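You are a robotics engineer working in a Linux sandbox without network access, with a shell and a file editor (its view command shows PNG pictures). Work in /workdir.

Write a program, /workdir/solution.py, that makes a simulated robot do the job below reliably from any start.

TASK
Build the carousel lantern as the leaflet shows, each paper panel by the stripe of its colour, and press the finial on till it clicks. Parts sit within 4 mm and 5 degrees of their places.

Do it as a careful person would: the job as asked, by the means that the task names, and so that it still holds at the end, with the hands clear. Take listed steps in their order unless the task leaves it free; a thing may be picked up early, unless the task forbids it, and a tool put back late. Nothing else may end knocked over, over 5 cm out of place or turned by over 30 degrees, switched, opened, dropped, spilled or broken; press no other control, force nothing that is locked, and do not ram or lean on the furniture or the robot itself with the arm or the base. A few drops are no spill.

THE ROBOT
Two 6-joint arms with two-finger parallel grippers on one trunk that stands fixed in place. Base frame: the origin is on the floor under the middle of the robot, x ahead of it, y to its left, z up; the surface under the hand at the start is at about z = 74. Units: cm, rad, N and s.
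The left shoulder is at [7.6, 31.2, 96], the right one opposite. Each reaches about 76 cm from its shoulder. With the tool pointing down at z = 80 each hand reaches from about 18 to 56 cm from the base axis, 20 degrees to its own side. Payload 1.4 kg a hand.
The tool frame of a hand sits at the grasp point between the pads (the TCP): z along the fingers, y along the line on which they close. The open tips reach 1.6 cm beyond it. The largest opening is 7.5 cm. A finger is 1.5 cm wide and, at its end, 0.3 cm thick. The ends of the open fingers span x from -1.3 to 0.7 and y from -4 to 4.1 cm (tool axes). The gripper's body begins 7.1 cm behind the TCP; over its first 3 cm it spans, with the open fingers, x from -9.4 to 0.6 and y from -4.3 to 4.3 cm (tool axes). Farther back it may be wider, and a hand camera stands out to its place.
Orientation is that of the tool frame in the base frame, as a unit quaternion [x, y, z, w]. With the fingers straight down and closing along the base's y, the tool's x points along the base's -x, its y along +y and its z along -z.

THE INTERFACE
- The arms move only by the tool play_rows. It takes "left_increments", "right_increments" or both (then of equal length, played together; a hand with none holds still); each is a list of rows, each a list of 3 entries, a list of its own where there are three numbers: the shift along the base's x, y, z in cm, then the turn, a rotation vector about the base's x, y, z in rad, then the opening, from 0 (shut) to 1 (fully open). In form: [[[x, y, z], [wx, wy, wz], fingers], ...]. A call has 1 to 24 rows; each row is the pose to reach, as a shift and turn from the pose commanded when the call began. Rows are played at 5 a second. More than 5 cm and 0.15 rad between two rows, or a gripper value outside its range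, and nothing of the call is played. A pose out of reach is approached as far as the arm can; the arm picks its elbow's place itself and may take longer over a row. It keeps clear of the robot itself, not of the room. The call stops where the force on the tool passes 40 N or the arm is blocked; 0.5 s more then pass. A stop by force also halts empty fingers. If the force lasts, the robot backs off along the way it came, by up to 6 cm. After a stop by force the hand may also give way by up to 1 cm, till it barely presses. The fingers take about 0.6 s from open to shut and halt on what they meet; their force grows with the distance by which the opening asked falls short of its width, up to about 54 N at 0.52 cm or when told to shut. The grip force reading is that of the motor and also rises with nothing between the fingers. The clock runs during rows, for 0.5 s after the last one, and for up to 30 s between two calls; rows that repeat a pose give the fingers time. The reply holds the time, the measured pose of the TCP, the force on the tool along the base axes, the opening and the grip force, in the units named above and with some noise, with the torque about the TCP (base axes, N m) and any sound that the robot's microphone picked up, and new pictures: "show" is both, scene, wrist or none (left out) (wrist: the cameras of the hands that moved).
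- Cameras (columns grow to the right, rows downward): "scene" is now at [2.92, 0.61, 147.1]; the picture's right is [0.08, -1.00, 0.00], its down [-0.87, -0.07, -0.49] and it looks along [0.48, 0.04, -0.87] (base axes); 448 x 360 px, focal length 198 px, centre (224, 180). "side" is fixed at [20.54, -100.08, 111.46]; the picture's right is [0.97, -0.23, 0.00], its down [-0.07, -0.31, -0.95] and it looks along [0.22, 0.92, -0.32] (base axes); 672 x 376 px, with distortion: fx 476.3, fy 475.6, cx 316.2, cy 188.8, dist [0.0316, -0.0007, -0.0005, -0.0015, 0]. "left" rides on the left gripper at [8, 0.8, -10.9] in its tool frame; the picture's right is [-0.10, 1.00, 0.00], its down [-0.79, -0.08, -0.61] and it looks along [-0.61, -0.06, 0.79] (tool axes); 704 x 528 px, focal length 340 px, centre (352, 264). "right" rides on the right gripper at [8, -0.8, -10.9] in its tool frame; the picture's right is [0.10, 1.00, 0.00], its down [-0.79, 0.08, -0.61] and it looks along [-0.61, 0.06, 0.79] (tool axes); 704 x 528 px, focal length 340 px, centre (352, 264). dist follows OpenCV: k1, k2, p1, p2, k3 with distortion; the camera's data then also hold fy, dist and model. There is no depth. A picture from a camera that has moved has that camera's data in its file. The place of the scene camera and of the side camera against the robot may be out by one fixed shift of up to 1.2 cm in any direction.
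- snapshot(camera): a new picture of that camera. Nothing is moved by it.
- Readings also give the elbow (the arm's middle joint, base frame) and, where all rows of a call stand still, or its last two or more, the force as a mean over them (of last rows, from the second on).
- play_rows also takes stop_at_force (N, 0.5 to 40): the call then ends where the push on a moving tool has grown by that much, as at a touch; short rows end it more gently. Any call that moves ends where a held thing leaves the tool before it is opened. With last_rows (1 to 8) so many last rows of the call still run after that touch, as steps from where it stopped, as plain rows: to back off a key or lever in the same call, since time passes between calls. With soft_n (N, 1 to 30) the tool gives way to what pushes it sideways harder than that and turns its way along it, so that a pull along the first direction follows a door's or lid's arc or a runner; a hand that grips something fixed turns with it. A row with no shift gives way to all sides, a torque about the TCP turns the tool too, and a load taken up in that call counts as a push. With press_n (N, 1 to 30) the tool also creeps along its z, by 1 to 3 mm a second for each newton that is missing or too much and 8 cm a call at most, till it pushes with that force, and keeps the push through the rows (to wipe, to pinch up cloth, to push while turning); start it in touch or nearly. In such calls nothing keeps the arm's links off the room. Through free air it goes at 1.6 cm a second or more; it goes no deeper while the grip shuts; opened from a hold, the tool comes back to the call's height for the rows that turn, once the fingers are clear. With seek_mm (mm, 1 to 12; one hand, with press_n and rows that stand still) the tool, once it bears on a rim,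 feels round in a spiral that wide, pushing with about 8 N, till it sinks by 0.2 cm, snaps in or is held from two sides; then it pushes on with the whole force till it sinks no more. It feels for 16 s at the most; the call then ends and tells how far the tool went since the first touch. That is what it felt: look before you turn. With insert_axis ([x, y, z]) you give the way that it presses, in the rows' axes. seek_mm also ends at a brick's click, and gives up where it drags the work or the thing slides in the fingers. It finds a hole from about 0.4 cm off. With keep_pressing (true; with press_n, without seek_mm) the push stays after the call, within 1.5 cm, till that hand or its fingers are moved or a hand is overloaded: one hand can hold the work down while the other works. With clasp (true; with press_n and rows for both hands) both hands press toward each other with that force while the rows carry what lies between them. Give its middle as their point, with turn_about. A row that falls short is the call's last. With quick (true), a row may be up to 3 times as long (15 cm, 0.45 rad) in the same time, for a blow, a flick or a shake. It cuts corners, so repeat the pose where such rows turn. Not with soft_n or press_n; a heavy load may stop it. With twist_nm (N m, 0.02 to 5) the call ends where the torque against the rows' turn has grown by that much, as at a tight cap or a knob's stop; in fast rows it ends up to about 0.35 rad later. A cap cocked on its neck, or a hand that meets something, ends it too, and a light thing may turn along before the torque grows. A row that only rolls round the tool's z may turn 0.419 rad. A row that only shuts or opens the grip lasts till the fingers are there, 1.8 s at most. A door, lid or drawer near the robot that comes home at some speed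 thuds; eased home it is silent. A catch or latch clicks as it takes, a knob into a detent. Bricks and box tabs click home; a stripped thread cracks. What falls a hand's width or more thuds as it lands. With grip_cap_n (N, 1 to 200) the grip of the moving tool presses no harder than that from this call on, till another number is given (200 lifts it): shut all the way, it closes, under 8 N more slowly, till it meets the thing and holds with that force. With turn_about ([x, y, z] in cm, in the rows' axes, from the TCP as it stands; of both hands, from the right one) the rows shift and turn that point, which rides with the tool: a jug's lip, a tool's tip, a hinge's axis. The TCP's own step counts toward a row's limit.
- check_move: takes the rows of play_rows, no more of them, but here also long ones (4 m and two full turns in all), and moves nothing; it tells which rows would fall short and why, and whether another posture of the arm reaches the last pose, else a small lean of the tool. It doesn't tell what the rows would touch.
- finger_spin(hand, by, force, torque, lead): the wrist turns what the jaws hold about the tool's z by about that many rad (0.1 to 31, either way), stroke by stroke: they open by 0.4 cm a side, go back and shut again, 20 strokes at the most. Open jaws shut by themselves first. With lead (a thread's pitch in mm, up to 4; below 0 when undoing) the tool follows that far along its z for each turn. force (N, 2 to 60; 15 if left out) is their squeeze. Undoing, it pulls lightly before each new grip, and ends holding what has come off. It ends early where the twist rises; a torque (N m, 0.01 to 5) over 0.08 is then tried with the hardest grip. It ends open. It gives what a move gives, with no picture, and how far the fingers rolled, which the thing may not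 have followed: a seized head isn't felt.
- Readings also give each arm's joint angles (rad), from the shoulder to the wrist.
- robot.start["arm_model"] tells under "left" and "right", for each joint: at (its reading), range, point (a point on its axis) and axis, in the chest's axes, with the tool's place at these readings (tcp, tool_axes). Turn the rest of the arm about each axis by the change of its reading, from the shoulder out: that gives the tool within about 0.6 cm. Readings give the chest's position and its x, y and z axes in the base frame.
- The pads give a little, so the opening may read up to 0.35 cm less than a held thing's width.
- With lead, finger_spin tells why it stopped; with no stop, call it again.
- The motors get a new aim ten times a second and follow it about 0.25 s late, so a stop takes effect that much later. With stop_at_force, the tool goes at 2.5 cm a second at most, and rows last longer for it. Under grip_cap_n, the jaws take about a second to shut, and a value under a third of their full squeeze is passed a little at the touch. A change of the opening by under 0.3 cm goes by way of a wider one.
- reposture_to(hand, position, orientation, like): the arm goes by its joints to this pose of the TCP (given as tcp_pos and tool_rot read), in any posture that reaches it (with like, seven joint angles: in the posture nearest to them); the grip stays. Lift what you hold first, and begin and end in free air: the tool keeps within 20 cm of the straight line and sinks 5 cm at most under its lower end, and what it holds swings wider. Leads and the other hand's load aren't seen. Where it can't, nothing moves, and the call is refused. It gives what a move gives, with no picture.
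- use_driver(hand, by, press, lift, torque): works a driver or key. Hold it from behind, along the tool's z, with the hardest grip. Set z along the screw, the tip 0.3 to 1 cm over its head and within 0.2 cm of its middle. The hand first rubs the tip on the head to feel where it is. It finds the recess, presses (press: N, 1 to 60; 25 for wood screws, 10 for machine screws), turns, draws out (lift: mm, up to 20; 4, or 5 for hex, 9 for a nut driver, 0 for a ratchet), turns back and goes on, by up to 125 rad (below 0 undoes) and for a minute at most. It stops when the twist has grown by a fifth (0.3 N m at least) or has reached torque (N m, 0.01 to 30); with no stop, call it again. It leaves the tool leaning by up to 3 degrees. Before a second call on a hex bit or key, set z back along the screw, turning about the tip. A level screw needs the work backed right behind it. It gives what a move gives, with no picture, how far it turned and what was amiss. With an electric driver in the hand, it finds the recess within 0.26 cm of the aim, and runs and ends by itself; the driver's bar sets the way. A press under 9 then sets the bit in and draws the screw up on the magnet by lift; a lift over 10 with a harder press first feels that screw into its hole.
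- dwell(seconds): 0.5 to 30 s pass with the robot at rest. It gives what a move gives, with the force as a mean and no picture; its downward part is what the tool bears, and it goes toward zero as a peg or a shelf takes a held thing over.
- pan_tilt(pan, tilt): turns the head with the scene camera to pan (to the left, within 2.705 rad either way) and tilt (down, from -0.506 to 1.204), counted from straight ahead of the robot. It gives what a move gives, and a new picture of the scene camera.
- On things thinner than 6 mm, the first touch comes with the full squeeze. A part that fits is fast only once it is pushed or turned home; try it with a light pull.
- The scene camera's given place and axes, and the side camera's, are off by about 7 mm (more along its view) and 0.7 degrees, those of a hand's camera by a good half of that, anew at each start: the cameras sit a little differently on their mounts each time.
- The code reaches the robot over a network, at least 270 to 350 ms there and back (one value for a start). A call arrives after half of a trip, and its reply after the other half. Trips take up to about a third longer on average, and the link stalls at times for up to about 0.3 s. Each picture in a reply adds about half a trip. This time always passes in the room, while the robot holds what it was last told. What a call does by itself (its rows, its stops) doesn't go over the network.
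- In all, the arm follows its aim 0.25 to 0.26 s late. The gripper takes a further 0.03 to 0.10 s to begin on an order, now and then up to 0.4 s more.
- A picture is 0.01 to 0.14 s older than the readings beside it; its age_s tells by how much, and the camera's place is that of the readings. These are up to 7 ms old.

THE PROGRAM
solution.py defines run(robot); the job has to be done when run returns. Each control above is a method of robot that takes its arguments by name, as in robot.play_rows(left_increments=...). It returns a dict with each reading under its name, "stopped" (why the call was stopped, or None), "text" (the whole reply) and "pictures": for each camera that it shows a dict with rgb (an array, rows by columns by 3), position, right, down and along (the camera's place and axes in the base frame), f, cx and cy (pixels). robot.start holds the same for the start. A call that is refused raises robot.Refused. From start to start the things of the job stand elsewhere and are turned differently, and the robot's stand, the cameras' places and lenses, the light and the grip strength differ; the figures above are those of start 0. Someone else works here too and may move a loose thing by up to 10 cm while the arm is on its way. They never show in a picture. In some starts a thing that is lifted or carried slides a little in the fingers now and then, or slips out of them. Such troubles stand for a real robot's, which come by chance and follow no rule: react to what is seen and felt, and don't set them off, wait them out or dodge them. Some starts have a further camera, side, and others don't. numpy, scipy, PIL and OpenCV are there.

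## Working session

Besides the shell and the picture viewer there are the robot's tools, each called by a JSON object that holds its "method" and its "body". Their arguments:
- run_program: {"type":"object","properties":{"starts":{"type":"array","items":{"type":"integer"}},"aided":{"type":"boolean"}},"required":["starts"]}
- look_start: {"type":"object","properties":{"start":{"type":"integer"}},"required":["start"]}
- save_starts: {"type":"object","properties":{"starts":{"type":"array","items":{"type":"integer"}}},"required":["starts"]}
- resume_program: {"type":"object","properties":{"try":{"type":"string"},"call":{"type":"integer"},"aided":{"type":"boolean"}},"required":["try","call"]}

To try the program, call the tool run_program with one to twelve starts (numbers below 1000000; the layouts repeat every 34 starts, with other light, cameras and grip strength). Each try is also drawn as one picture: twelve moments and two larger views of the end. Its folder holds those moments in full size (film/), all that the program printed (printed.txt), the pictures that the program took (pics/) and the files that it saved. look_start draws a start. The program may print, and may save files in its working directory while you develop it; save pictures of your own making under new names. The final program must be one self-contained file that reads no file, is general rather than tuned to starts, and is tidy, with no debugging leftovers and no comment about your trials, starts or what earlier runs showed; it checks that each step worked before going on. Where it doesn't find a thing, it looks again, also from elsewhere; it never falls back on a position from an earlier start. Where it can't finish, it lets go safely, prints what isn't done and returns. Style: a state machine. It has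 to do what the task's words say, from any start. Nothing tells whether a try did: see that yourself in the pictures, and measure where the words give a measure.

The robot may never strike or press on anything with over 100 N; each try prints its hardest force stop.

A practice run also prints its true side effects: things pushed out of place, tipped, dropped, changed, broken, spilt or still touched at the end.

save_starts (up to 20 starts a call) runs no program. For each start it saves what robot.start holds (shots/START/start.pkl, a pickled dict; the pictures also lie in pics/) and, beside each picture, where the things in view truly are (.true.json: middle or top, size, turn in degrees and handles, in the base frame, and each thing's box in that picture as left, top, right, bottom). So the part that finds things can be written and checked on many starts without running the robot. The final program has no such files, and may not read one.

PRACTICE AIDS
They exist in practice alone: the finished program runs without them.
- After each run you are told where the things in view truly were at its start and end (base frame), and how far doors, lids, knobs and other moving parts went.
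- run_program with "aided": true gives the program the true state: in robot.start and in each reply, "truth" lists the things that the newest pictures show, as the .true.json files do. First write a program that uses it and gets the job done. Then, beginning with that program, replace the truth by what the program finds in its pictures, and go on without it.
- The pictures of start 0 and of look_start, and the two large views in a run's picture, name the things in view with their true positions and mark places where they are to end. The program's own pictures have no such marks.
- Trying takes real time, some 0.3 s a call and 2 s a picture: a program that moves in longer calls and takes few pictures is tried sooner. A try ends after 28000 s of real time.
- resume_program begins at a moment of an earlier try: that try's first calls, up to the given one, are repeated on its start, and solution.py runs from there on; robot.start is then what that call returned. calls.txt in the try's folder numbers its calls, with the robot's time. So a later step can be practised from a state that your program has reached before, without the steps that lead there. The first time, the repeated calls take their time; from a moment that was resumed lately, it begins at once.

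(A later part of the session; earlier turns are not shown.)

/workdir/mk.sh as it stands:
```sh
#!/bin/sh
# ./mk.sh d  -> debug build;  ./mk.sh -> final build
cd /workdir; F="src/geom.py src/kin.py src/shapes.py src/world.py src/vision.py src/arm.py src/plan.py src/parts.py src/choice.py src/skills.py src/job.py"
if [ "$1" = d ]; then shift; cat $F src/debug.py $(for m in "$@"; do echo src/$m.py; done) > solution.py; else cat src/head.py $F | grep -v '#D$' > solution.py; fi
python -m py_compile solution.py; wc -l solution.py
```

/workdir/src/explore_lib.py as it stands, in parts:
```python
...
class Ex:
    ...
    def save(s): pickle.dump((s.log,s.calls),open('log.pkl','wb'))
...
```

```bash
cd /workdir && ./mk.sh && grep -n "log(\|#D\|show(\|_time\|_tb\|open(\|pickle\|truth\|print(\|\.last\b\|\.surprise" solution.py; echo ---; python - <<'EOF'
import ast,re,collections
src=open('/workdir/solution.py').read();t=ast.parse(src)
words=collections.Counter(re.findall(r'[A-Za-z_][A-Za-z_0-9]*',src))
defs=[]
for n in ast.walk(t):
    if isinstance(n,(ast.FunctionDef,ast.ClassDef)): defs.append(n.name)
    if isinstance(n,ast.Name) and isinstance(n.ctx,ast.Store): defs.append(n.id)
    if isinstance(n,ast.Attribute) and isinstance(n.ctx,ast.Store): defs.append(n.attr)
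    if isinstance(n,(ast.Import,ast.ImportFrom)): defs+= [(a.asname or a.name) for a in n.names]
print('once:',sorted({d for d in defs if words[d]==1}))
loads={n.attr for n in ast.walk(t) if isinstance(n,ast.Attribute) and isinstance(n.ctx,ast.Load)}
print('attrs never read:',sorted({n.attr for n in ast.walk(t) if isinstance(n,ast.Attribute) and isinstance(n.ctx,ast.Store)}-loads))
import builtins
stores={n.id for n in ast.walk(t) if isinstance(n,ast.Name) and isinstance(n.ctx,ast.Store)}|{a.arg for n in ast.walk(t) if isinstance(n,ast.arguments) for a in n.args+n.kwonlyargs+[x for x in (n.vararg,n.kwarg) if x]}|set(defs)|{n.name for n in ast.walk(t) if isinstance(n,ast.ExceptHandler)}
print('undefined:',sorted({n.id for n in ast.walk(t) if isinstance(n,ast.Name) and isinstance(n.ctx,ast.Load)}-stores-set(dir(builtins))))
for f in ast.walk(t):
    if isinstance(f,ast.FunctionDef):
        s={n.id for n in ast.walk(f) if isinstance(n,ast.Name) and isinstance(n.ctx,ast.Store)};l={n.id for n in ast.walk(f) if isinstance(n,ast.Name) and isinstance(n.ctx,ast.Load)}
        a={x.arg for x in f.args.args}-{'self'}
        if (s|a)-l-{'_'}: print(f.name,(s|a)-l-{'_'})
print('longest',max(map(len,src.split('\n'))))
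EOF
grep -n -i "trial\|start [0-9]\|earlier run\|batch\|debug\|TODO" solution.py; head -30 solution.py
```

```text
3453 solution.py
1720:            cost = price + strain(arm, q) + 3 * abs(math.log(scale)) + 2.0 * abs(swivel)
3089:            if T is not None and chances.is_open(thing.middle(T)):
3142:    def is_open(self, point):
3198:            print("Not done: %s (%s)." % (", ".join(left), self.trouble))
3200:            print("The lantern is built and the finial has clicked.")
3202:            print("Not done: the rack is not back in its place.")
---
once: ['check', 'choose', 'draw_near', 'give_up', 'inspect', 'make_way', 'park', 'recover', 'release', 'seat', 'survey', 'tidy']
attrs never read: []
undefined: []
awkwardness {'tool'}
longest 135
"""Builds the carousel lantern with two soft arms.

The arms' readings are only roughly true, so the hands' cameras measure everything: the edges of known shapes are
matched in the pictures, and one Kalman filter holds the poses of all things together with the errors of both arms
and cameras. For each part, in the leaflet's order, a state machine (`Job`) chooses a hand and a grip, takes the part,
passes it to the other hand if need be, lines it up while the free hand watches from the side, feels it into its
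place, lets go, and looks whether it sits right. A step that fails is backed out of and done anew.

Lengths are in cm, angles in rad, and poses are 4 x 4 matrices in the robot's base frame.
"""
import collections
import contextlib
import enum
import itertools
import math
import re

import cv2
import numpy as np
from scipy.optimize import least_squares
from scipy.spatial import cKDTree
from scipy.spatial.distance import cdist
from scipy.spatial.transform import Rotation

UP = np.array([0.0, 0.0, 1.0])
HERE = np.eye(4)
TABLE_Z = 74.0
QUARTER = math.pi / 2
DEGREE = math.pi / 180
RANDOM = np.random.default_rng(1)
```

```bash
cd /workdir && grep -n "#D$" src/*.py | grep -v "log(" | cut -c1-220; grep -n -B1 -A1 "#D$" src/*.py | grep -A1 -E ":$" | head -60
```

```text
src/job.py:316:    robot = instrument(robot)  #D
src/parts.py:413:        self.steps = [list(s) for s in self.steps]  #D
src/vision.py:204:        self.last = (sighting.found, sighting.surprise, sighting.matched / max(sighting.found, 0.01), sighting.share, sighting.far)  #D
src/vision.py:239:            self.surprise, self.share = surprise, outline.share  #D
src/arm.py-248-            if clash:
src/arm.py:249:                log('BARRED', clash[0], len(some))  #D
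--
src/choice.py-212-            if cost < cheapest(options)[0] and best_handle(carrier, goal)[0] < math.inf and all(map(picks, blockers)):
--
src/job.py-28-        while state is not State.DONE:
src/job.py:29:            log('==', state.name, self.part and self.part.name, 'cpu', _time.process_time())  #D
src/job.py-30-            try:
--
src/job.py-32-            except Exception as trouble:
src/job.py:33:                log('TROUBLE', repr(trouble) if isinstance(trouble, Trouble) else _tb.format_exc())  #D
--
src/job.py-103-            if cost < math.inf:
--
--
src/job.py-158-        if len(way) > 1:
--
--
src/job.py-183-        if part.is_in(self.goal) or self.has_clicked():
--
--
src/job.py-210-        if aside > 0.6 or now - low > (height - 1.0 if aim > 0.0 else 0.45):
--
--
src/job.py-232-        if not self.has_clicked() and not (is_seen and part.is_right()):
--
--
src/job.py-269-            if not part.is_right(0.0):
--
--
src/job.py-315-def run(robot):
src/job.py:316:    robot = instrument(robot)  #D
--
src/parts.py-180-        if not best.is_telling or best.found < (0.75 if is_own else 0.55):
--
--
src/parts.py-199-            if abs(slip) > 0.4:
--
--
src/parts.py-532-            if merit > 0.0:
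src/parts.py:533:                log('      try', T[:3, 3], np.degrees(tilt_of(T)), sighting.found, merit)  #D
--
src/skills.py-121-            if not options or not arm.follow(cheapest(options)[1], free=False):
--
--
src/skills.py-216-        if not arm.is_at(HERE, part.pose() @ hold, 3.2 * ON_PART):
--
--
src/skills.py-228-        if not max(0.5 * part.width, part.width - 0.45) < arm.opening < part.width + 0.3:
--
--
src/skills.py-344-            if k == 0 and part.vagueness()[0] > VAGUE:
--
--
src/skills.py-350-            if arm.is_at(*target):
--
src/skills.py-563-        for point in self.leads(thing, chances):
src/skills.py:564:            log('find', thing.name, np.array(point))  #D
--
src/vision.py-205-        if not sighting.is_telling and (sighting.has_moved or sighting.found < GOOD_FIT):
```

```bash
cd /workdir && rm -rf old/src13 && cp -r src old/src13 && cp solution.py old/final1.py && md5sum solution.py
```

```text
52ea385b305b0d3176cb06352e967b93  solution.py
```

{"method": "run_program", "body": {"starts": [1000,1003,1006,1009,1012,1015,1018,1021,1024,1027,1030,1033]}}

```text
start 1000: the program ran to its end; ended at 1482 s after 925 calls; force stops 0; side effects: none; picture: runs/023_start1000/film.png
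truly, at the start (base frame, cm): lantern base middle [49.7, -2.3, 75.4], turned 97.0 degrees; grooved post middle [38.2, 27.0, 83.0], turned -94.0 degrees; grooved post middle [44.0, 26.5, 83.0], turned -94.0 degrees; grooved post middle [49.7, 26.1, 83.0], turned -94.0 degrees; grooved post middle [55.5, 25.7, 83.0], turned -94.0 degrees; green paper panel middle [39.2, 39.4, 81.2], turned -94.0 degrees; red paper panel middle [45.0, 39.0, 81.2], turned -94.0 degrees; blue paper panel middle [50.8, 38.6, 81.2], turned -94.0 degrees; yellow paper panel middle [56.6, 38.2, 81.2], turned -94.0 degrees; tea light middle [60.6, 36.5, 75.6], turned 166.0 degrees; tea light middle [34.2, 5.6, 74.9], turned -109.0 degrees; bamboo spindle middle [55.0, 18.2, 80.4], turned -94.0 degrees; carp carousel middle [49.2, -22.5, 79.9], turned -88.0 degrees; top frame middle [51.6, -46.6, 76.4], turned 28.0 degrees; lotus finial middle [35.1, -20.3, 76.8], turned -130.0 degrees; bamboo board middle [45.0, -33.1, 77.3], turned -88.0 degrees
truly, at the end (base frame, cm): lantern base middle [46.3, -0.2, 75.4], turned 97.0 degrees; grooved post middle [54.1, -6.3, 83.1], turned 97.0 degrees; grooved post middle [52.4, 7.6, 83.0], turned -173.0 degrees; grooved post middle [40.2, -8.0, 83.0], turned 8.0 degrees; grooved post middle [38.5, 5.9, 83.0], turned -83.0 degrees; green paper panel middle [39.3, -1.1, 83.2], turned 97.0 degrees; red paper panel middle [53.2, 0.6, 83.2], turned 97.0 degrees; blue paper panel middle [47.2, -7.2, 83.2], turned -173.0 degrees; yellow paper panel middle [45.4, 6.8, 83.2], turned -173.0 degrees; tea light middle [45.9, 3.3, 77.1], turned 27.0 degrees; tea light middle [46.8, -3.8, 77.1], turned -93.0 degrees; bamboo spindle middle [46.2, -0.2, 80.4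], turned -163.0 degrees; carp carousel middle [46.2, -0.2, 85.3], turned -93.0 degrees; top frame middle [46.3, -0.2, 90.7], turned 7.0 degrees; lotus finial middle [46.3, -0.2, 92.7], turned -123.0 degrees; bamboo board middle [45.0, -33.1, 77.3], turned -88.0 degrees
The lantern is built and the finial has clicked.

start 1003: the program ran to its end; ended at 1603 s after 1014 calls; force stops 0; side effects: none; picture: runs/023_start1003/film.png
truly, at the start (base frame, cm): lantern base middle [40.0, -11.7, 75.4], turned -166.0 degrees; grooved post middle [37.8, 15.5, 83.0], turned -90.0 degrees; grooved post middle [43.6, 15.5, 83.0], turned -90.0 degrees; grooved post middle [49.4, 15.5, 83.0], turned -90.0 degrees; grooved post middle [55.2, 15.5, 83.0], turned -90.0 degrees; green paper panel middle [38.0, 28.0, 81.2], turned -90.0 degrees; red paper panel middle [43.8, 28.0, 81.2], turned -90.0 degrees; blue paper panel middle [49.6, 28.0, 81.2], turned -90.0 degrees; yellow paper panel middle [55.4, 28.0, 81.2], turned -90.0 degrees; tea light middle [56.4, -14.7, 74.9], turned -69.0 degrees; tea light middle [30.2, 13.2, 74.9], turned -37.0 degrees; bamboo spindle middle [55.2, 8.0, 80.4], turned -90.0 degrees; carp carousel middle [50.0, -31.8, 79.9], turned -89.0 degrees; top frame middle [38.4, -49.4, 76.6], turned -24.0 degrees; lotus finial middle [35.5, -31.2, 76.8], turned -111.0 degrees; bamboo board middle [46.5, 19.5, 75.6], turned -90.0 degrees
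truly, at the end (base frame, cm): lantern base middle [40.0, -11.6, 75.4], turned -166.0 degrees; grooved post middle [48.5, -16.7, 83.1], turned 104.0 degrees; grooved post middle [45.1, -3.1, 83.1], turned -166.0 degrees; grooved post middle [34.9, -20.1, 83.0], turned 14.0 degrees; grooved post middle [31.5, -6.5, 83.0], turned -76.0 degrees; green paper panel middle [41.8, -18.4, 83.2], turned -166.0 degrees; red paper panel middle [38.3, -4.8, 83.2], turned 14.0 degrees; blue paper panel middle [46.8, -10.0, 83.2], turned -76.0 degrees; yellow paper panel middle [33.3, -13.3, 83.2], turned -76.0 degrees; tea light middle [36.5, -12.5, 77.1], turned -102.0 degrees; tea light middle [43.6, -10.7, 77.1], turned -116.0 degrees; bamboo spindle middle [40.0, -11.6, 80.4], turned -91.0 degrees; carp carousel middle [40.0, -11.6, 85.3], turned -148.0 degrees; top frame middle [40.0, -11.6, 90.7], turned 14.0 degrees; lotus finial middle [40.0, -11.6, 92.7], turned -94.0 degrees; bamboo board middle [45.6, -42.4, 77.3], turned -90.0 degrees
The lantern is built and the finial has clicked.

start 1006: the program ran to its end; ended at 1191 s after 717 calls; force stops 0; side effects: none; picture: runs/023_start1006/film.png
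truly, at the start (base frame, cm): lantern base middle [44.0, -14.1, 75.4], turned -94.0 degrees; grooved post middle [32.8, 15.5, 83.0], turned -90.0 degrees; grooved post middle [38.6, 15.5, 83.0], turned -90.0 degrees; grooved post middle [44.4, 15.5, 83.0], turned -90.0 degrees; grooved post middle [50.2, 15.5, 83.0], turned -90.0 degrees; green paper panel middle [33.0, 28.0, 81.2], turned -90.0 degrees; red paper panel middle [38.8, 28.0, 81.2], turned -90.0 degrees; blue paper panel middle [44.6, 28.0, 81.2], turned -90.0 degrees; yellow paper panel middle [50.4, 28.0, 81.2], turned -90.0 degrees; tea light middle [24.8, -18.5, 74.9], turned 158.0 degrees; tea light middle [25.2, 25.9, 74.9], turned 104.0 degrees; bamboo spindle middle [50.2, 8.0, 80.4], turned -90.0 degrees; carp carousel middle [46.0, -33.0, 79.9], turned -90.0 degrees; top frame middle [39.0, -53.8, 76.6], turned 47.0 degrees; lotus finial middle [25.0, -30.1, 76.0], turned 112.0 degrees; bamboo board middle [41.5, 19.5, 75.6], turned -90.0 degrees
truly, at the end (base frame, cm): lantern base middle [44.0, -14.1, 75.4], turned -94.0 degrees; grooved post middle [50.5, -21.6, 83.0], turned 86.0 degrees; grooved post middle [51.5, -7.6, 83.1], turned 176.0 degrees; grooved post middle [36.4, -20.6, 83.1], turned -4.0 degrees; grooved post middle [37.5, -6.6, 83.0], turned -94.0 degrees; green paper panel middle [51.0, -14.6, 83.2], turned -94.0 degrees; red paper panel middle [37.0, -13.6, 83.2], turned -94.0 degrees; blue paper panel middle [44.5, -7.2, 83.2], turned -4.0 degrees; yellow paper panel middle [43.5, -21.1, 83.2], turned -4.0 degrees; tea light middle [43.8, -17.8, 77.1], turned -174.0 degrees; tea light middle [44.3, -10.6, 77.1], turned 121.0 degrees; bamboo spindle middle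 [44.0, -14.1, 80.4], turned 176.0 degrees; carp carousel middle [44.0, -14.1, 85.3], turned -94.0 degrees; top frame middle [44.0, -14.1, 90.7], turned 86.0 degrees; lotus finial middle [44.0, -14.1, 92.7], turned 112.0 degrees; bamboo board middle [41.5, -43.5, 77.3], turned -90.0 degrees
The lantern is built and the finial has clicked.

start 1009: the program ran to its end; ended at 1102 s after 676 calls; force stops 0; side effects: none; picture: runs/023_start1009/film.png
truly, at the start (base frame, cm): lantern base middle [42.2, -0.2, 75.4], turned -81.0 degrees; grooved post middle [32.8, 25.5, 83.0], turned -90.0 degrees; grooved post middle [38.6, 25.5, 83.0], turned -90.0 degrees; grooved post middle [44.4, 25.5, 83.0], turned -90.0 degrees; grooved post middle [50.2, 25.5, 83.0], turned -90.0 degrees; green paper panel middle [33.0, 38.0, 81.2], turned -90.0 degrees; red paper panel middle [38.8, 38.0, 81.2], turned -90.0 degrees; blue paper panel middle [44.6, 38.0, 81.2], turned -90.0 degrees; yellow paper panel middle [50.4, 38.0, 81.2], turned -90.0 degrees; tea light middle [24.2, -12.3, 74.9], turned -176.0 degrees; tea light middle [25.8, 20.9, 74.9], turned -111.0 degrees; bamboo spindle middle [50.2, 18.0, 80.4], turned -90.0 degrees; carp carousel middle [43.8, -23.4, 79.9], turned -85.0 degrees; top frame middle [41.3, -46.4, 76.5], turned -118.0 degrees; lotus finial middle [29.6, -13.1, 75.4], turned -9.0 degrees; bamboo board middle [41.5, 29.5, 75.6], turned -90.0 degrees
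truly, at the end (base frame, cm): lantern base middle [42.2, -0.2, 75.4], turned -81.0 degrees; grooved post middle [50.2, -6.1, 83.0], turned 99.0 degrees; grooved post middle [48.0, 7.8, 83.1], turned -171.0 degrees; grooved post middle [36.3, -8.2, 83.1], turned 9.0 degrees; grooved post middle [34.2, 5.7, 83.0], turned -81.0 degrees; green paper panel middle [49.1, 0.9, 83.2], turned 99.0 degrees; red paper panel middle [35.2, -1.2, 83.2], turned 99.0 degrees; blue paper panel middle [41.1, 6.7, 83.2], turned -171.0 degrees; yellow paper panel middle [43.3, -7.1, 83.2], turned -171.0 degrees; tea light middle [42.8, -3.8, 77.1], turned -148.0 degrees; tea light middle [41.6, 3.3, 77.1], turned -53.0 degrees; bamboo spindle middle [42.2, -0.2, 80.4], turned 174.0 degrees; carp carousel middle [42.1, -0.2, 85.3], turned -75.0 degrees; top frame middle [42.2, -0.2, 90.7], turned 9.0 degrees; lotus finial middle [42.2, -0.2, 92.7], turned -37.0 degrees; bamboo board middle [40.3, -34.2, 77.3], turned -85.0 degrees
The lantern is built and the finial has clicked.

start 1012: the program ran to its end; ended at 1432 s after 836 calls; force stops 0; side effects: none; picture: runs/023_start1012/film.png
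truly, at the start (base frame, cm): lantern base middle [47.9, -4.3, 75.4], turned -93.0 degrees; grooved post middle [42.8, 25.5, 83.0], turned -90.0 degrees; grooved post middle [48.6, 25.5, 83.0], turned -90.0 degrees; grooved post middle [54.4, 25.5, 83.0], turned -90.0 degrees; grooved post middle [60.2, 25.5, 83.0], turned -90.0 degrees; green paper panel middle [43.0, 38.0, 81.2], turned -90.0 degrees; red paper panel middle [48.8, 38.0, 81.2], turned -90.0 degrees; blue paper panel middle [54.6, 38.0, 81.2], turned -90.0 degrees; yellow paper panel middle [60.4, 38.0, 81.2], turned -90.0 degrees; tea light middle [35.6, 13.2, 74.9], turned -127.0 degrees; tea light middle [71.0, 27.8, 74.9], turned -5.0 degrees; bamboo spindle middle [60.2, 18.0, 80.4], turned -90.0 degrees; carp carousel middle [54.0, -23.3, 79.9], turned -90.0 degrees; top frame middle [52.6, -46.7, 76.5], turned -40.0 degrees; lotus finial middle [43.4, -30.3, 76.8], turned -21.0 degrees; bamboo board middle [49.5, -33.8, 77.3], turned -90.0 degrees
truly, at the end (base frame, cm): lantern base middle [44.3, -4.0, 75.4], turned -92.0 degrees; grooved post middle [51.0, -11.3, 83.0], turned 88.0 degrees; grooved post middle [51.7, 2.7, 83.0], turned 178.0 degrees; grooved post middle [37.0, -10.7, 83.1], turned -3.0 degrees; grooved post middle [37.6, 3.3, 83.1], turned -93.0 degrees; green paper panel middle [51.3, -4.3, 83.2], turned 87.0 degrees; red paper panel middle [37.3, -3.7, 83.2], turned 87.0 degrees; blue paper panel middle [44.7, 3.0, 83.2], turned 178.0 degrees; yellow paper panel middle [44.0, -11.0, 83.2], turned 177.0 degrees; tea light middle [44.6, -0.5, 77.1], turned 149.0 degrees; tea light middle [44.3, -7.6, 77.1], turned -101.0 degrees; bamboo spindle middle [44.3,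 -4.0, 80.4], turned -166.0 degrees; carp carousel middle [44.3, -4.0, 85.3], turned -95.0 degrees; top frame middle [44.4, -4.1, 90.7], turned -3.0 degrees; lotus finial middle [44.4, -4.1, 92.7], turned 9.0 degrees; bamboo board middle [49.5, -33.8, 77.3], turned -90.0 degrees
The lantern is built and the finial has clicked.

start 1015: the program ran to its end; ended at 1331 s after 799 calls; force stops 0; side effects: none; picture: runs/023_start1015/film.png
truly, at the start (base frame, cm): lantern base middle [47.1, -15.8, 75.4], turned -96.0 degrees; grooved post middle [37.8, 10.5, 83.0], turned -90.0 degrees; grooved post middle [43.6, 10.5, 83.0], turned -90.0 degrees; grooved post middle [49.4, 10.5, 83.0], turned -90.0 degrees; grooved post middle [55.2, 10.5, 83.0], turned -90.0 degrees; green paper panel middle [38.0, 23.0, 81.2], turned -90.0 degrees; red paper panel middle [43.8, 23.0, 81.2], turned -90.0 degrees; blue paper panel middle [49.6, 23.0, 81.2], turned -90.0 degrees; yellow paper panel middle [55.4, 23.0, 81.2], turned -90.0 degrees; tea light middle [62.0, 14.7, 74.9], turned -132.0 degrees; tea light middle [39.2, 2.0, 75.7], turned -150.0 degrees; bamboo spindle middle [55.2, 3.0, 80.4], turned -90.0 degrees; carp carousel middle [51.2, -38.4, 79.9], turned -86.0 degrees; top frame middle [50.3, -57.5, 76.6], turned 2.0 degrees; lotus finial middle [30.6, -22.6, 76.0], turned -7.0 degrees; bamboo board middle [46.5, 14.5, 75.6], turned -90.0 degrees
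truly, at the end (base frame, cm): lantern base middle [45.6, -15.9, 75.4], turned -96.0 degrees; grooved post middle [51.8, -23.7, 83.1], turned 84.0 degrees; grooved post middle [53.3, -9.7, 83.0], turned 174.0 degrees; grooved post middle [37.9, -22.2, 83.0], turned -6.0 degrees; grooved post middle [39.3, -8.2, 83.1], turned -96.0 degrees; green paper panel middle [52.5, -16.6, 83.2], turned -96.0 degrees; red paper panel middle [38.6, -15.1, 83.2], turned -96.0 degrees; blue paper panel middle [46.4, -8.9, 83.2], turned 174.0 degrees; yellow paper panel middle [44.9, -22.9, 83.2], turned 174.0 degrees; tea light middle [46.1, -12.4, 77.1], turned -117.0 degrees; tea light middle [45.3, -19.5, 77.1], turned -144.0 degrees; bamboo spindle middle [45.6, -15.9, 80.4], turned -36.0 degrees; carp carousel middle [45.5, -15.9, 85.3], turned -90.0 degrees; top frame middle [45.6, -15.9, 90.7], turned 84.0 degrees; lotus finial middle [45.6, -15.9, 92.7], turned -119.0 degrees; bamboo board middle [47.5, -49.2, 77.3], turned -86.0 degrees
The lantern is built and the finial has clicked.

start 1018: the program ran to its end; ended at 1384 s after 851 calls; force stops 0; side effects: none; picture: runs/023_start1018/film.png
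truly, at the start (base frame, cm): lantern base middle [42.4, -10.1, 75.4], turned -88.0 degrees; grooved post middle [32.8, 15.5, 83.0], turned -90.0 degrees; grooved post middle [38.6, 15.5, 83.0], turned -90.0 degrees; grooved post middle [44.4, 15.5, 83.0], turned -90.0 degrees; grooved post middle [50.2, 15.5, 83.0], turned -90.0 degrees; green paper panel middle [33.0, 28.0, 81.2], turned -90.0 degrees; red paper panel middle [38.8, 28.0, 81.2], turned -90.0 degrees; blue paper panel middle [44.6, 28.0, 81.2], turned -90.0 degrees; yellow paper panel middle [50.4, 28.0, 81.2], turned -90.0 degrees; tea light middle [36.8, 8.7, 75.7], turned -102.0 degrees; tea light middle [25.4, 27.7, 74.9], turned 55.0 degrees; bamboo spindle middle [50.2, 8.0, 80.4], turned -90.0 degrees; carp carousel middle [42.8, -31.3, 77.6], turned 136.0 degrees; top frame middle [39.1, -51.1, 76.6], turned 145.0 degrees; lotus finial middle [25.5, -21.3, 76.0], turned 80.0 degrees; bamboo board middle [41.5, 19.5, 75.6], turned -90.0 degrees
truly, at the end (base frame, cm): lantern base middle [42.4, -10.1, 75.4], turned -88.0 degrees; grooved post middle [49.7, -16.9, 83.1], turned 92.0 degrees; grooved post middle [49.2, -2.9, 83.1], turned -178.0 degrees; grooved post middle [35.6, -17.3, 83.0], turned 2.0 degrees; grooved post middle [35.2, -3.4, 83.0], turned -88.0 degrees; green paper panel middle [49.4, -9.8, 83.2], turned -88.0 degrees; red paper panel middle [35.4, -10.3, 83.2], turned -88.0 degrees; blue paper panel middle [42.2, -3.1, 83.2], turned 2.0 degrees; yellow paper panel middle [42.7, -17.1, 83.2], turned 2.0 degrees; tea light middle [42.6, -13.7, 77.1], turned 178.0 degrees; tea light middle [42.2, -6.5, 77.1], turned -73.0 degrees; bamboo spindle middle [42.4,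 -10.1, 80.4], turned -178.0 degrees; carp carousel middle [42.5, -10.1, 85.3], turned 137.0 degrees; top frame middle [42.4, -10.0, 90.7], turned -178.0 degrees; lotus finial middle [42.4, -10.0, 92.7], turned 33.0 degrees; bamboo board middle [42.9, -42.4, 77.3], turned -93.0 degrees
The lantern is built and the finial has clicked.

start 1021: the program ran to its end; ended at 1279 s after 807 calls; force stops 0; side effects: none; picture: runs/023_start1021/film.png
truly, at the start (base frame, cm): lantern base middle [45.4, -6.4, 75.4], turned -109.0 degrees; grooved post middle [37.8, 20.5, 83.0], turned -90.0 degrees; grooved post middle [43.6, 20.5, 83.0], turned -90.0 degrees; grooved post middle [49.4, 20.5, 83.0], turned -90.0 degrees; grooved post middle [55.2, 20.5, 83.0], turned -90.0 degrees; green paper panel middle [38.0, 33.0, 81.2], turned -90.0 degrees; red paper panel middle [43.8, 33.0, 81.2], turned -90.0 degrees; blue paper panel middle [49.6, 33.0, 81.2], turned -90.0 degrees; yellow paper panel middle [55.4, 33.0, 81.2], turned -90.0 degrees; tea light middle [44.2, 15.1, 75.7], turned -159.0 degrees; tea light middle [28.8, -9.7, 74.9], turned -17.0 degrees; bamboo spindle middle [55.2, 13.0, 80.4], turned -90.0 degrees; carp carousel middle [51.4, -28.0, 79.9], turned -85.0 degrees; top frame middle [47.4, -49.3, 76.6], turned 116.0 degrees; lotus finial middle [41.3, -31.3, 76.8], turned -107.0 degrees; bamboo board middle [46.5, 24.5, 75.6], turned -90.0 degrees
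truly, at the end (base frame, cm): lantern base middle [45.4, -6.4, 75.4], turned -109.0 degrees; grooved post middle [49.8, -15.3, 83.0], turned 71.0 degrees; grooved post middle [54.3, -2.1, 83.0], turned 161.0 degrees; grooved post middle [36.5, -10.8, 83.0], turned -19.0 degrees; grooved post middle [41.0, 2.5, 83.0], turned -109.0 degrees; green paper panel middle [52.0, -8.7, 83.2], turned -109.0 degrees; red paper panel middle [38.8, -4.1, 83.2], turned 71.0 degrees; blue paper panel middle [47.7, 0.2, 83.2], turned 161.0 degrees; yellow paper panel middle [43.2, -13.1, 83.2], turned 161.0 degrees; tea light middle [44.3, -9.8, 77.1], turned 147.0 degrees; tea light middle [46.6, -2.9, 77.1], turned 65.0 degrees; bamboo spindle middle [45.4, -6.4, 80.4], turned 177.0 degrees; carp carousel middle [45.4, -6.4, 85.3], turned -101.0 degrees; top frame middle [45.5, -6.4, 90.7], turned 161.0 degrees; lotus finial middle [45.5, -6.4, 92.7], turned -84.0 degrees; bamboo board middle [47.8, -38.9, 77.3], turned -85.0 degrees
The lantern is built and the finial has clicked.

start 1024: the program ran to its end; ended at 1250 s after 756 calls; force stops 0; side effects: none; picture: runs/023_start1024/film.png
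truly, at the start (base frame, cm): lantern base middle [45.6, -0.5, 75.4], turned 84.0 degrees; grooved post middle [37.8, 25.5, 83.0], turned -90.0 degrees; grooved post middle [43.6, 25.5, 83.0], turned -90.0 degrees; grooved post middle [49.4, 25.5, 83.0], turned -90.0 degrees; grooved post middle [55.2, 25.5, 83.0], turned -90.0 degrees; green paper panel middle [38.0, 38.0, 81.2], turned -90.0 degrees; red paper panel middle [43.8, 38.0, 81.2], turned -90.0 degrees; blue paper panel middle [49.6, 38.0, 81.2], turned -90.0 degrees; yellow paper panel middle [55.4, 38.0, 81.2], turned -90.0 degrees; tea light middle [42.7, 17.9, 75.7], turned 139.0 degrees; tea light middle [30.5, 23.8, 74.9], turned 36.0 degrees; bamboo spindle middle [55.2, 18.0, 80.4], turned -90.0 degrees; carp carousel middle [49.4, -23.7, 79.9], turned -84.0 degrees; top frame middle [45.2, -49.4, 76.3], turned -154.0 degrees; lotus finial middle [34.0, -27.5, 76.8], turned 170.0 degrees; bamboo board middle [46.5, 29.5, 75.6], turned -90.0 degrees
truly, at the end (base frame, cm): lantern base middle [45.6, -0.5, 75.4], turned 84.0 degrees; grooved post middle [51.8, -8.2, 83.0], turned 83.0 degrees; grooved post middle [53.4, 5.7, 83.0], turned 174.0 degrees; grooved post middle [37.9, -6.7, 83.0], turned -6.0 degrees; grooved post middle [39.4, 7.2, 83.0], turned -96.0 degrees; green paper panel middle [38.7, 0.3, 83.2], turned 84.0 degrees; red paper panel middle [52.6, -1.3, 83.2], turned 83.0 degrees; blue paper panel middle [44.9, -7.5, 83.2], turned 174.0 degrees; yellow paper panel middle [46.4, 6.4, 83.2], turned 174.0 degrees; tea light middle [45.3, -4.2, 77.1], turned 103.0 degrees; tea light middle [46.0, 3.0, 77.1], turned 155.0 degrees; bamboo spindle middle [45.6, -0.5, 80.4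], turned -171.0 degrees; carp carousel middle [45.7, -0.5, 85.3], turned -47.0 degrees; top frame middle [45.7, -0.5, 90.7], turned 174.0 degrees; lotus finial middle [45.7, -0.5, 92.7], turned 165.0 degrees; bamboo board middle [46.0, -34.6, 77.3], turned -84.0 degrees
The lantern is built and the finial has clicked.

start 1027: the program ran to its end; ended at 1514 s after 961 calls; force stops 0; side effects: none; picture: runs/023_start1027/film.png
truly, at the start (base frame, cm): lantern base middle [46.2, -18.0, 75.4], turned -93.0 degrees; grooved post middle [37.8, 10.5, 83.0], turned -90.0 degrees; grooved post middle [43.6, 10.5, 83.0], turned -90.0 degrees; grooved post middle [49.4, 10.5, 83.0], turned -90.0 degrees; grooved post middle [55.2, 10.5, 83.0], turned -90.0 degrees; green paper panel middle [38.0, 23.0, 81.2], turned -90.0 degrees; red paper panel middle [43.8, 23.0, 81.2], turned -90.0 degrees; blue paper panel middle [49.6, 23.0, 81.2], turned -90.0 degrees; yellow paper panel middle [55.4, 23.0, 81.2], turned -90.0 degrees; tea light middle [28.9, 16.7, 74.9], turned 35.0 degrees; tea light middle [35.8, 36.1, 74.9], turned -140.0 degrees; bamboo spindle middle [55.2, 3.0, 80.4], turned -90.0 degrees; carp carousel middle [42.6, -37.6, 77.6], turned 7.0 degrees; top frame middle [48.6, -59.0, 76.6], turned -31.0 degrees; lotus finial middle [30.0, -37.0, 76.0], turned -77.0 degrees; bamboo board middle [46.5, 14.5, 75.6], turned -90.0 degrees
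truly, at the end (base frame, cm): lantern base middle [44.7, -16.0, 75.4], turned -93.0 degrees; grooved post middle [51.3, -23.3, 83.1], turned 87.0 degrees; grooved post middle [52.0, -9.3, 83.0], turned 176.0 degrees; grooved post middle [37.3, -22.6, 83.0], turned -3.0 degrees; grooved post middle [38.1, -8.6, 83.1], turned -93.0 degrees; green paper panel middle [51.6, -16.3, 83.2], turned -93.0 degrees; red paper panel middle [37.7, -15.6, 83.2], turned -93.0 degrees; blue paper panel middle [45.0, -8.9, 83.2], turned -3.0 degrees; yellow paper panel middle [44.3, -22.9, 83.2], turned 177.0 degrees; tea light middle [44.6, -19.5, 77.1], turned 73.0 degrees; tea light middle [45.0, -12.4, 77.1], turned 117.0 degrees; bamboo spindle middle [44.7, -15.9, 80.4], turned -3.0 degrees; carp carousel middle [44.6, -15.9, 85.3], turned 3.0 degrees; top frame middle [44.7, -16.0, 90.7], turned -3.0 degrees; lotus finial middle [44.7, -16.0, 92.7], turned -84.0 degrees; bamboo board middle [47.3, -49.7, 77.3], turned -87.0 degrees
The lantern is built and the finial has clicked.

start 1030: the program ran to its end; ended at 1360 s after 806 calls; force stops 0; side effects: none; picture: runs/023_start1030/film.png
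truly, at the start (base frame, cm): lantern base middle [48.5, -10.3, 75.4], turned -88.0 degrees; grooved post middle [37.8, 15.5, 83.0], turned -90.0 degrees; grooved post middle [43.6, 15.5, 83.0], turned -90.0 degrees; grooved post middle [49.4, 15.5, 83.0], turned -90.0 degrees; grooved post middle [55.2, 15.5, 83.0], turned -90.0 degrees; green paper panel middle [38.0, 28.0, 81.2], turned -90.0 degrees; red paper panel middle [43.8, 28.0, 81.2], turned -90.0 degrees; blue paper panel middle [49.6, 28.0, 81.2], turned -90.0 degrees; yellow paper panel middle [55.4, 28.0, 81.2], turned -90.0 degrees; tea light middle [30.3, -14.7, 74.9], turned 60.0 degrees; tea light middle [37.5, 41.3, 74.9], turned 47.0 degrees; bamboo spindle middle [55.2, 8.0, 80.4], turned -90.0 degrees; carp carousel middle [47.7, -32.6, 79.9], turned -91.0 degrees; top frame middle [44.4, -53.6, 76.6], turned 149.0 degrees; lotus finial middle [32.6, -22.5, 76.0], turned -114.0 degrees; bamboo board middle [46.5, 19.5, 75.6], turned -90.0 degrees
truly, at the end (base frame, cm): lantern base middle [44.6, -10.4, 75.4], turned -88.0 degrees; grooved post middle [51.8, -17.2, 83.0], turned 90.0 degrees; grooved post middle [51.4, -3.1, 83.0], turned -178.0 degrees; grooved post middle [37.8, -17.6, 83.0], turned 2.0 degrees; grooved post middle [37.4, -3.6, 83.1], turned -89.0 degrees; green paper panel middle [51.7, -10.1, 83.2], turned -88.0 degrees; red paper panel middle [37.6, -10.6, 83.2], turned -89.0 degrees; blue paper panel middle [44.4, -3.3, 83.2], turned 2.0 degrees; yellow paper panel middle [44.8, -17.4, 83.2], turned 2.0 degrees; tea light middle [44.6, -6.8, 77.1], turned 148.0 degrees; tea light middle [44.8, -13.9, 77.1], turned -3.0 degrees; bamboo spindle middle [44.6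, -10.4, 80.4], turned -163.0 degrees; carp carousel middle [44.6, -10.4, 85.3], turned -87.0 degrees; top frame middle [44.6, -10.4, 90.7], turned -88.0 degrees; lotus finial middle [44.6, -10.4, 92.7], turned 172.0 degrees; bamboo board middle [42.9, -43.0, 77.3], turned -90.0 degrees
The lantern is built and the finial has clicked.

start 1033: the program ran to its end; ended at 1250 s after 767 calls; force stops 0; side effects: none; picture: runs/023_start1033/film.png
truly, at the start (base frame, cm): lantern base middle [45.2, -3.0, 75.4], turned -103.0 degrees; grooved post middle [42.8, 25.5, 83.0], turned -90.0 degrees; grooved post middle [48.6, 25.5, 83.0], turned -90.0 degrees; grooved post middle [54.4, 25.5, 83.0], turned -90.0 degrees; grooved post middle [60.2, 25.5, 83.0], turned -90.0 degrees; green paper panel middle [43.0, 38.0, 81.2], turned -90.0 degrees; red paper panel middle [48.8, 38.0, 81.2], turned -90.0 degrees; blue paper panel middle [54.6, 38.0, 81.2], turned -90.0 degrees; yellow paper panel middle [60.4, 38.0, 81.2], turned -90.0 degrees; tea light middle [46.7, 19.0, 75.7], turned 81.0 degrees; tea light middle [65.5, 3.8, 74.9], turned 177.0 degrees; bamboo spindle middle [60.2, 18.0, 80.4], turned -90.0 degrees; carp carousel middle [55.5, -24.0, 79.9], turned -88.0 degrees; top frame middle [50.9, -47.9, 76.4], turned 29.0 degrees; lotus finial middle [46.8, -27.3, 76.8], turned -159.0 degrees; bamboo board middle [51.2, -34.6, 77.3], turned -88.0 degrees
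truly, at the end (base frame, cm): lantern base middle [45.2, -3.0, 75.4], turned -103.0 degrees; grooved post middle [50.5, -11.5, 83.1], turned 77.0 degrees; grooved post middle [53.6, 2.2, 83.0], turned 167.0 degrees; grooved post middle [36.8, -8.2, 83.0], turned -13.0 degrees; grooved post middle [40.0, 5.4, 83.1], turned -103.0 degrees; green paper panel middle [52.0, -4.6, 83.2], turned 77.0 degrees; red paper panel middle [38.4, -1.4, 83.2], turned 77.0 degrees; blue paper panel middle [46.9, 3.8, 83.2], turned 167.0 degrees; yellow paper panel middle [43.7, -9.9, 83.2], turned 167.0 degrees; tea light middle [44.5, -6.6, 77.1], turned -38.0 degrees; tea light middle [46.1, 0.4, 77.1], turned 160.0 degrees; bamboo spindle middle [45.2, -3.0, 80.4], turned 167.0 degrees; carp carousel middle [45.2, -3.0, 85.3], turned -86.0 degrees; top frame middle [45.3, -3.0, 90.7], turned -13.0 degrees; lotus finial middle [45.3, -3.0, 92.7], turned -173.0 degrees; bamboo board middle [51.2, -34.6, 77.3], turned -88.0 degrees
The lantern is built and the finial has clicked.
```

```bash
cd /workdir; ls runs/023_start1003 runs/023_start1003/film; head -c 1200 runs/023_start1003/calls.txt; echo; cat runs/023_start1003/printed.txt; grep -il "thud" runs/023_*/*.txt; md5sum solution.py
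```

```text
runs/023_start1003:
calls.txt
film
film.png
pics
printed.txt
solution.py

runs/023_start1003/film:
00_0s.png
01_41s.png
02_97s.png
03_143s.png
04_232s.png
05_366s.png
06_566s.png
07_740s.png
08_914s.png
09_1071s.png
10_1322s.png
11_1603s.png
1 0.4 s check_move
2 3.6 s play_rows
3 4.0 s check_move
4 8.2 s play_rows
5 9.6 s pan_tilt
6 10.1 s snapshot
7 17.4 s check_move
8 23.1 s play_rows
9 27.5 s play_rows
10 27.8 s snapshot
11 30.5 s check_move
12 32.9 s play_rows
13 33.2 s snapshot
14 35.6 s check_move
15 38.8 s play_rows
16 39.1 s snapshot
17 41.2 s check_move
18 46.1 s play_rows
19 46.8 s check_move
20 51.4 s play_rows
21 51.7 s snapshot
22 53.8 s check_move
23 56.2 s play_rows
24 56.5 s snapshot
25 58.1 s check_move
26 61.2 s play_rows
27 61.5 s snapshot
28 64.1 s check_move
29 67.7 s play_rows
30 68.7 s check_move
31 72.3 s play_rows
32 72.6 s snapshot
33 74.7 s check_move
34 77.5 s play_rows
35 77.8 s snapshot
36 85.0 s check_move
37 88.8 s play_rows
38 90.2 s play_rows
39 91.1 s check_move
40 96.7 s play_rows
41 99.7 s play_rows
42 100.0 s snapshot
43 102.5 s play_rows
44 102.8 s snapshot
45 105.3 s play_rows
46 105.6 s snapshot
47 107.2 s play_rows
48 109.7 s play_rows
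49 110.0 s snapshot
50 112.2 s play_rows
51 112.5 s snapshot
52 113.3 s check_move
53 117.0 s play_rows
54 117.3 s snapshot
55 119.9 s play_rows
56 120.2 s snapshot
57 127.5 s check_move
58 132.3 s play_rows
59 132.6 s snapshot
60 133.2 s snapsho
The lantern is built and the finial has clicked.
52ea385b305b0d3176cb06352e967b93  solution.py
```

```bash
cd /workdir && cat > t103.py <<'EOF'
import numpy as np
# true end poses as reported: base, 4 posts, green/red/blue/yellow panel, 2 lights, spindle, carousel, frame, finial
D={
1000:[(46.3,-.2,97),(54.1,-6.3,97),(52.4,7.6,-173),(40.2,-8,8),(38.5,5.9,-83),(39.3,-1.1,97),(53.2,.6,97),(47.2,-7.2,-173),(45.4,6.8,-173),(45.9,3.3),(46.8,-3.8),(46.2,-.2),(46.2,-.2),(46.3,-.2,7),(46.3,-.2)],
1003:[(40,-11.6,-166),(48.5,-16.7,104),(45.1,-3.1,-166),(34.9,-20.1,14),(31.5,-6.5,-76),(41.8,-18.4,-166),(38.3,-4.8,14),(46.8,-10,-76),(33.3,-13.3,-76),(36.5,-12.5),(43.6,-10.7),(40,-11.6),(40,-11.6),(40,-11.6,14),(40,-11.6)],
1006:[(44,-14.1,-94),(50.5,-21.6,86),(51.5,-7.6,176),(36.4,-20.6,-4),(37.5,-6.6,-94),(51,-14.6,-94),(37,-13.6,-94),(44.5,-7.2,-4),(43.5,-21.1,-4),(43.8,-17.8),(44.3,-10.6),(44,-14.1),(44,-14.1),(44,-14.1,86),(44,-14.1)],
1009:[(42.2,-.2,-81),(50.2,-6.1,99),(48,7.8,-171),(36.3,-8.2,9),(34.2,5.7,-81),(49.1,.9,99),(35.2,-1.2,99),(41.1,6.7,-171),(43.3,-7.1,-171),(42.8,-3.8),(41.6,3.3),(42.2,-.2),(42.1,-.2),(42.2,-.2,9),(42.2,-.2)],
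1012:[(44.3,-4,-92),(51,-11.3,88),(51.7,2.7,178),(37,-10.7,-3),(37.6,3.3,-93),(51.3,-4.3,87),(37.3,-3.7,87),(44.7,3,178),(44,-11,177),(44.6,-.5),(44.3,-7.6),(44.3,-4),(44.3,-4),(44.4,-4.1,-3),(44.4,-4.1)],
1015:[(45.6,-15.9,-96),(51.8,-23.7,84),(53.3,-9.7,174),(37.9,-22.2,-6),(39.3,-8.2,-96),(52.5,-16.6,-96),(38.6,-15.1,-96),(46.4,-8.9,174),(44.9,-22.9,174),(46.1,-12.4),(45.3,-19.5),(45.6,-15.9),(45.5,-15.9),(45.6,-15.9,84),(45.6,-15.9)],
1018:[(42.4,-10.1,-88),(49.7,-16.9,92),(49.2,-2.9,-178),(35.6,-17.3,2),(35.2,-3.4,-88),(49.4,-9.8,-88),(35.4,-10.3,-88),(42.2,-3.1,2),(42.7,-17.1,2),(42.6,-13.7),(42.2,-6.5),(42.4,-10.1),(42.5,-10.1),(42.4,-10,-178),(42.4,-10)],
1021:[(45.4,-6.4,-109),(49.8,-15.3,71),(54.3,-2.1,161),(36.5,-10.8,-19),(41,2.5,-109),(52,-8.7,-109),(38.8,-4.1,71),(47.7,.2,161),(43.2,-13.1,161),(44.3,-9.8),(46.6,-2.9),(45.4,-6.4),(45.4,-6.4),(45.5,-6.4,161),(45.5,-6.4)],
1024:[(45.6,-.5,84),(51.8,-8.2,83),(53.4,5.7,174),(37.9,-6.7,-6),(39.4,7.2,-96),(38.7,.3,84),(52.6,-1.3,83),(44.9,-7.5,174),(46.4,6.4,174),(45.3,-4.2),(46,3),(45.6,-.5),(45.7,-.5),(45.7,-.5,174),(45.7,-.5)],
1027:[(44.7,-16,-93),(51.3,-23.3,87),(52,-9.3,176),(37.3,-22.6,-3),(38.1,-8.6,-93),(51.6,-16.3,-93),(37.7,-15.6,-93),(45,-8.9,-3),(44.3,-22.9,177),(44.6,-19.5),(45,-12.4),(44.7,-15.9),(44.6,-15.9),(44.7,-16,-3),(44.7,-16)],
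1030:[(44.6,-10.4,-88),(51.8,-17.2,90),(51.4,-3.1,-178),(37.8,-17.6,2),(37.4,-3.6,-89),(51.7,-10.1,-88),(37.6,-10.6,-89),(44.4,-3.3,2),(44.8,-17.4,2),(44.6,-6.8),(44.8,-13.9),(44.6,-10.4),(44.6,-10.4),(44.6,-10.4,-88),(44.6,-10.4)],
1033:[(45.2,-3,-103),(50.5,-11.5,77),(53.6,2.2,167),(36.8,-8.2,-13),(40,5.4,-103),(52,-4.6,77),(38.4,-1.4,77),(46.9,3.8,167),(43.7,-9.9,167),(44.5,-6.6),(46.1,.4),(45.2,-3),(45.2,-3),(45.3,-3,-13),(45.3,-3)]}
for s,L in D.items():
    bx,by,a=L[0];c,n=np.cos(np.radians(a)),np.sin(np.radians(a))
    P=[np.array([c*(p[0]-bx)+n*(p[1]-by),-n*(p[0]-bx)+c*(p[1]-by)]) for p in L[1:]]
    want=[np.sign(p)*7 for p in P[:4]]+[(0,7),(0,-7),(-7,0),(7,0)]+[(np.sign(p[0])*3.6,0) for p in P[8:10]]+[(0,0)]*4
    e=[10*np.linalg.norm(p-w) for p,w in zip(P,want)]
    ang=[abs((p[2]-a+45)%90-45) for p in L[1:] if len(p)==3]
    rel=[(round((p[2]-a)/90)%4,tuple(np.sign(q).astype(int))) for p,q in zip(L[1:5],P[:4])]
    print(s,'worst %.1f mm, %d deg'%(max(e),max(ang)),sorted((k,tuple(map(int,v))) for k,v in rel))
EOF
python t103.py
python - <<'EOF'
from PIL import Image
import glob
fs=sorted(glob.glob('/workdir/runs/023_start*/film.png'))
W=Image.new('RGB',(4*400,3*330))
for k,f in enumerate(fs):
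    g=sorted(glob.glob(f.replace('film.png','film/*.png')))[-1]
    im=Image.open(g).convert('RGB');w,h=im.size
    W.paste(im.crop((int(w*.15),int(h*.12),int(w*.85),int(h*.84))).resize((400,330),Image.LANCZOS),(400*(k%4),330*(k//4)))
W.save('/tmp/ends.png')
EOF
```

```text
1000 worst 1.0 mm, 1 deg [(0, (-1, -1)), (1, (1, -1)), (2, (1, 1)), (3, (-1, 1))]
1003 worst 1.1 mm, 0 deg [(0, (-1, -1)), (1, (1, -1)), (2, (1, 1)), (3, (-1, 1))]
1006 worst 1.3 mm, 0 deg [(0, (-1, -1)), (1, (1, -1)), (2, (1, 1)), (3, (-1, 1))]
1009 worst 1.3 mm, 0 deg [(0, (-1, -1)), (1, (1, -1)), (2, (1, 1)), (3, (-1, 1))]
1012 worst 2.0 mm, 1 deg [(0, (-1, -1)), (1, (1, -1)), (2, (1, 1)), (3, (-1, 1))]
1015 worst 1.5 mm, 0 deg [(0, (-1, -1)), (1, (1, -1)), (2, (1, 1)), (3, (-1, 1))]
1018 worst 1.0 mm, 0 deg [(0, (-1, -1)), (1, (1, -1)), (2, (1, 1)), (3, (-1, 1))]
1021 worst 1.1 mm, 0 deg [(0, (-1, -1)), (1, (1, -1)), (2, (1, 1)), (3, (-1, 1))]
1024 worst 1.4 mm, 1 deg [(0, (-1, -1)), (1, (1, -1)), (2, (1, 1)), (3, (-1, 1))]
1027 worst 1.4 mm, 1 deg [(0, (-1, -1)), (1, (1, -1)), (2, (1, 1)), (3, (-1, 1))]
1030 worst 1.3 mm, 2 deg [(0, (-1, -1)), (1, (1, -1)), (2, (1, 1)), (3, (-1, 1))]
1033 worst 1.4 mm, 0 deg [(0, (-1, -1)), (1, (1, -1)), (2, (1, 1)), (3, (-1, 1))]
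```

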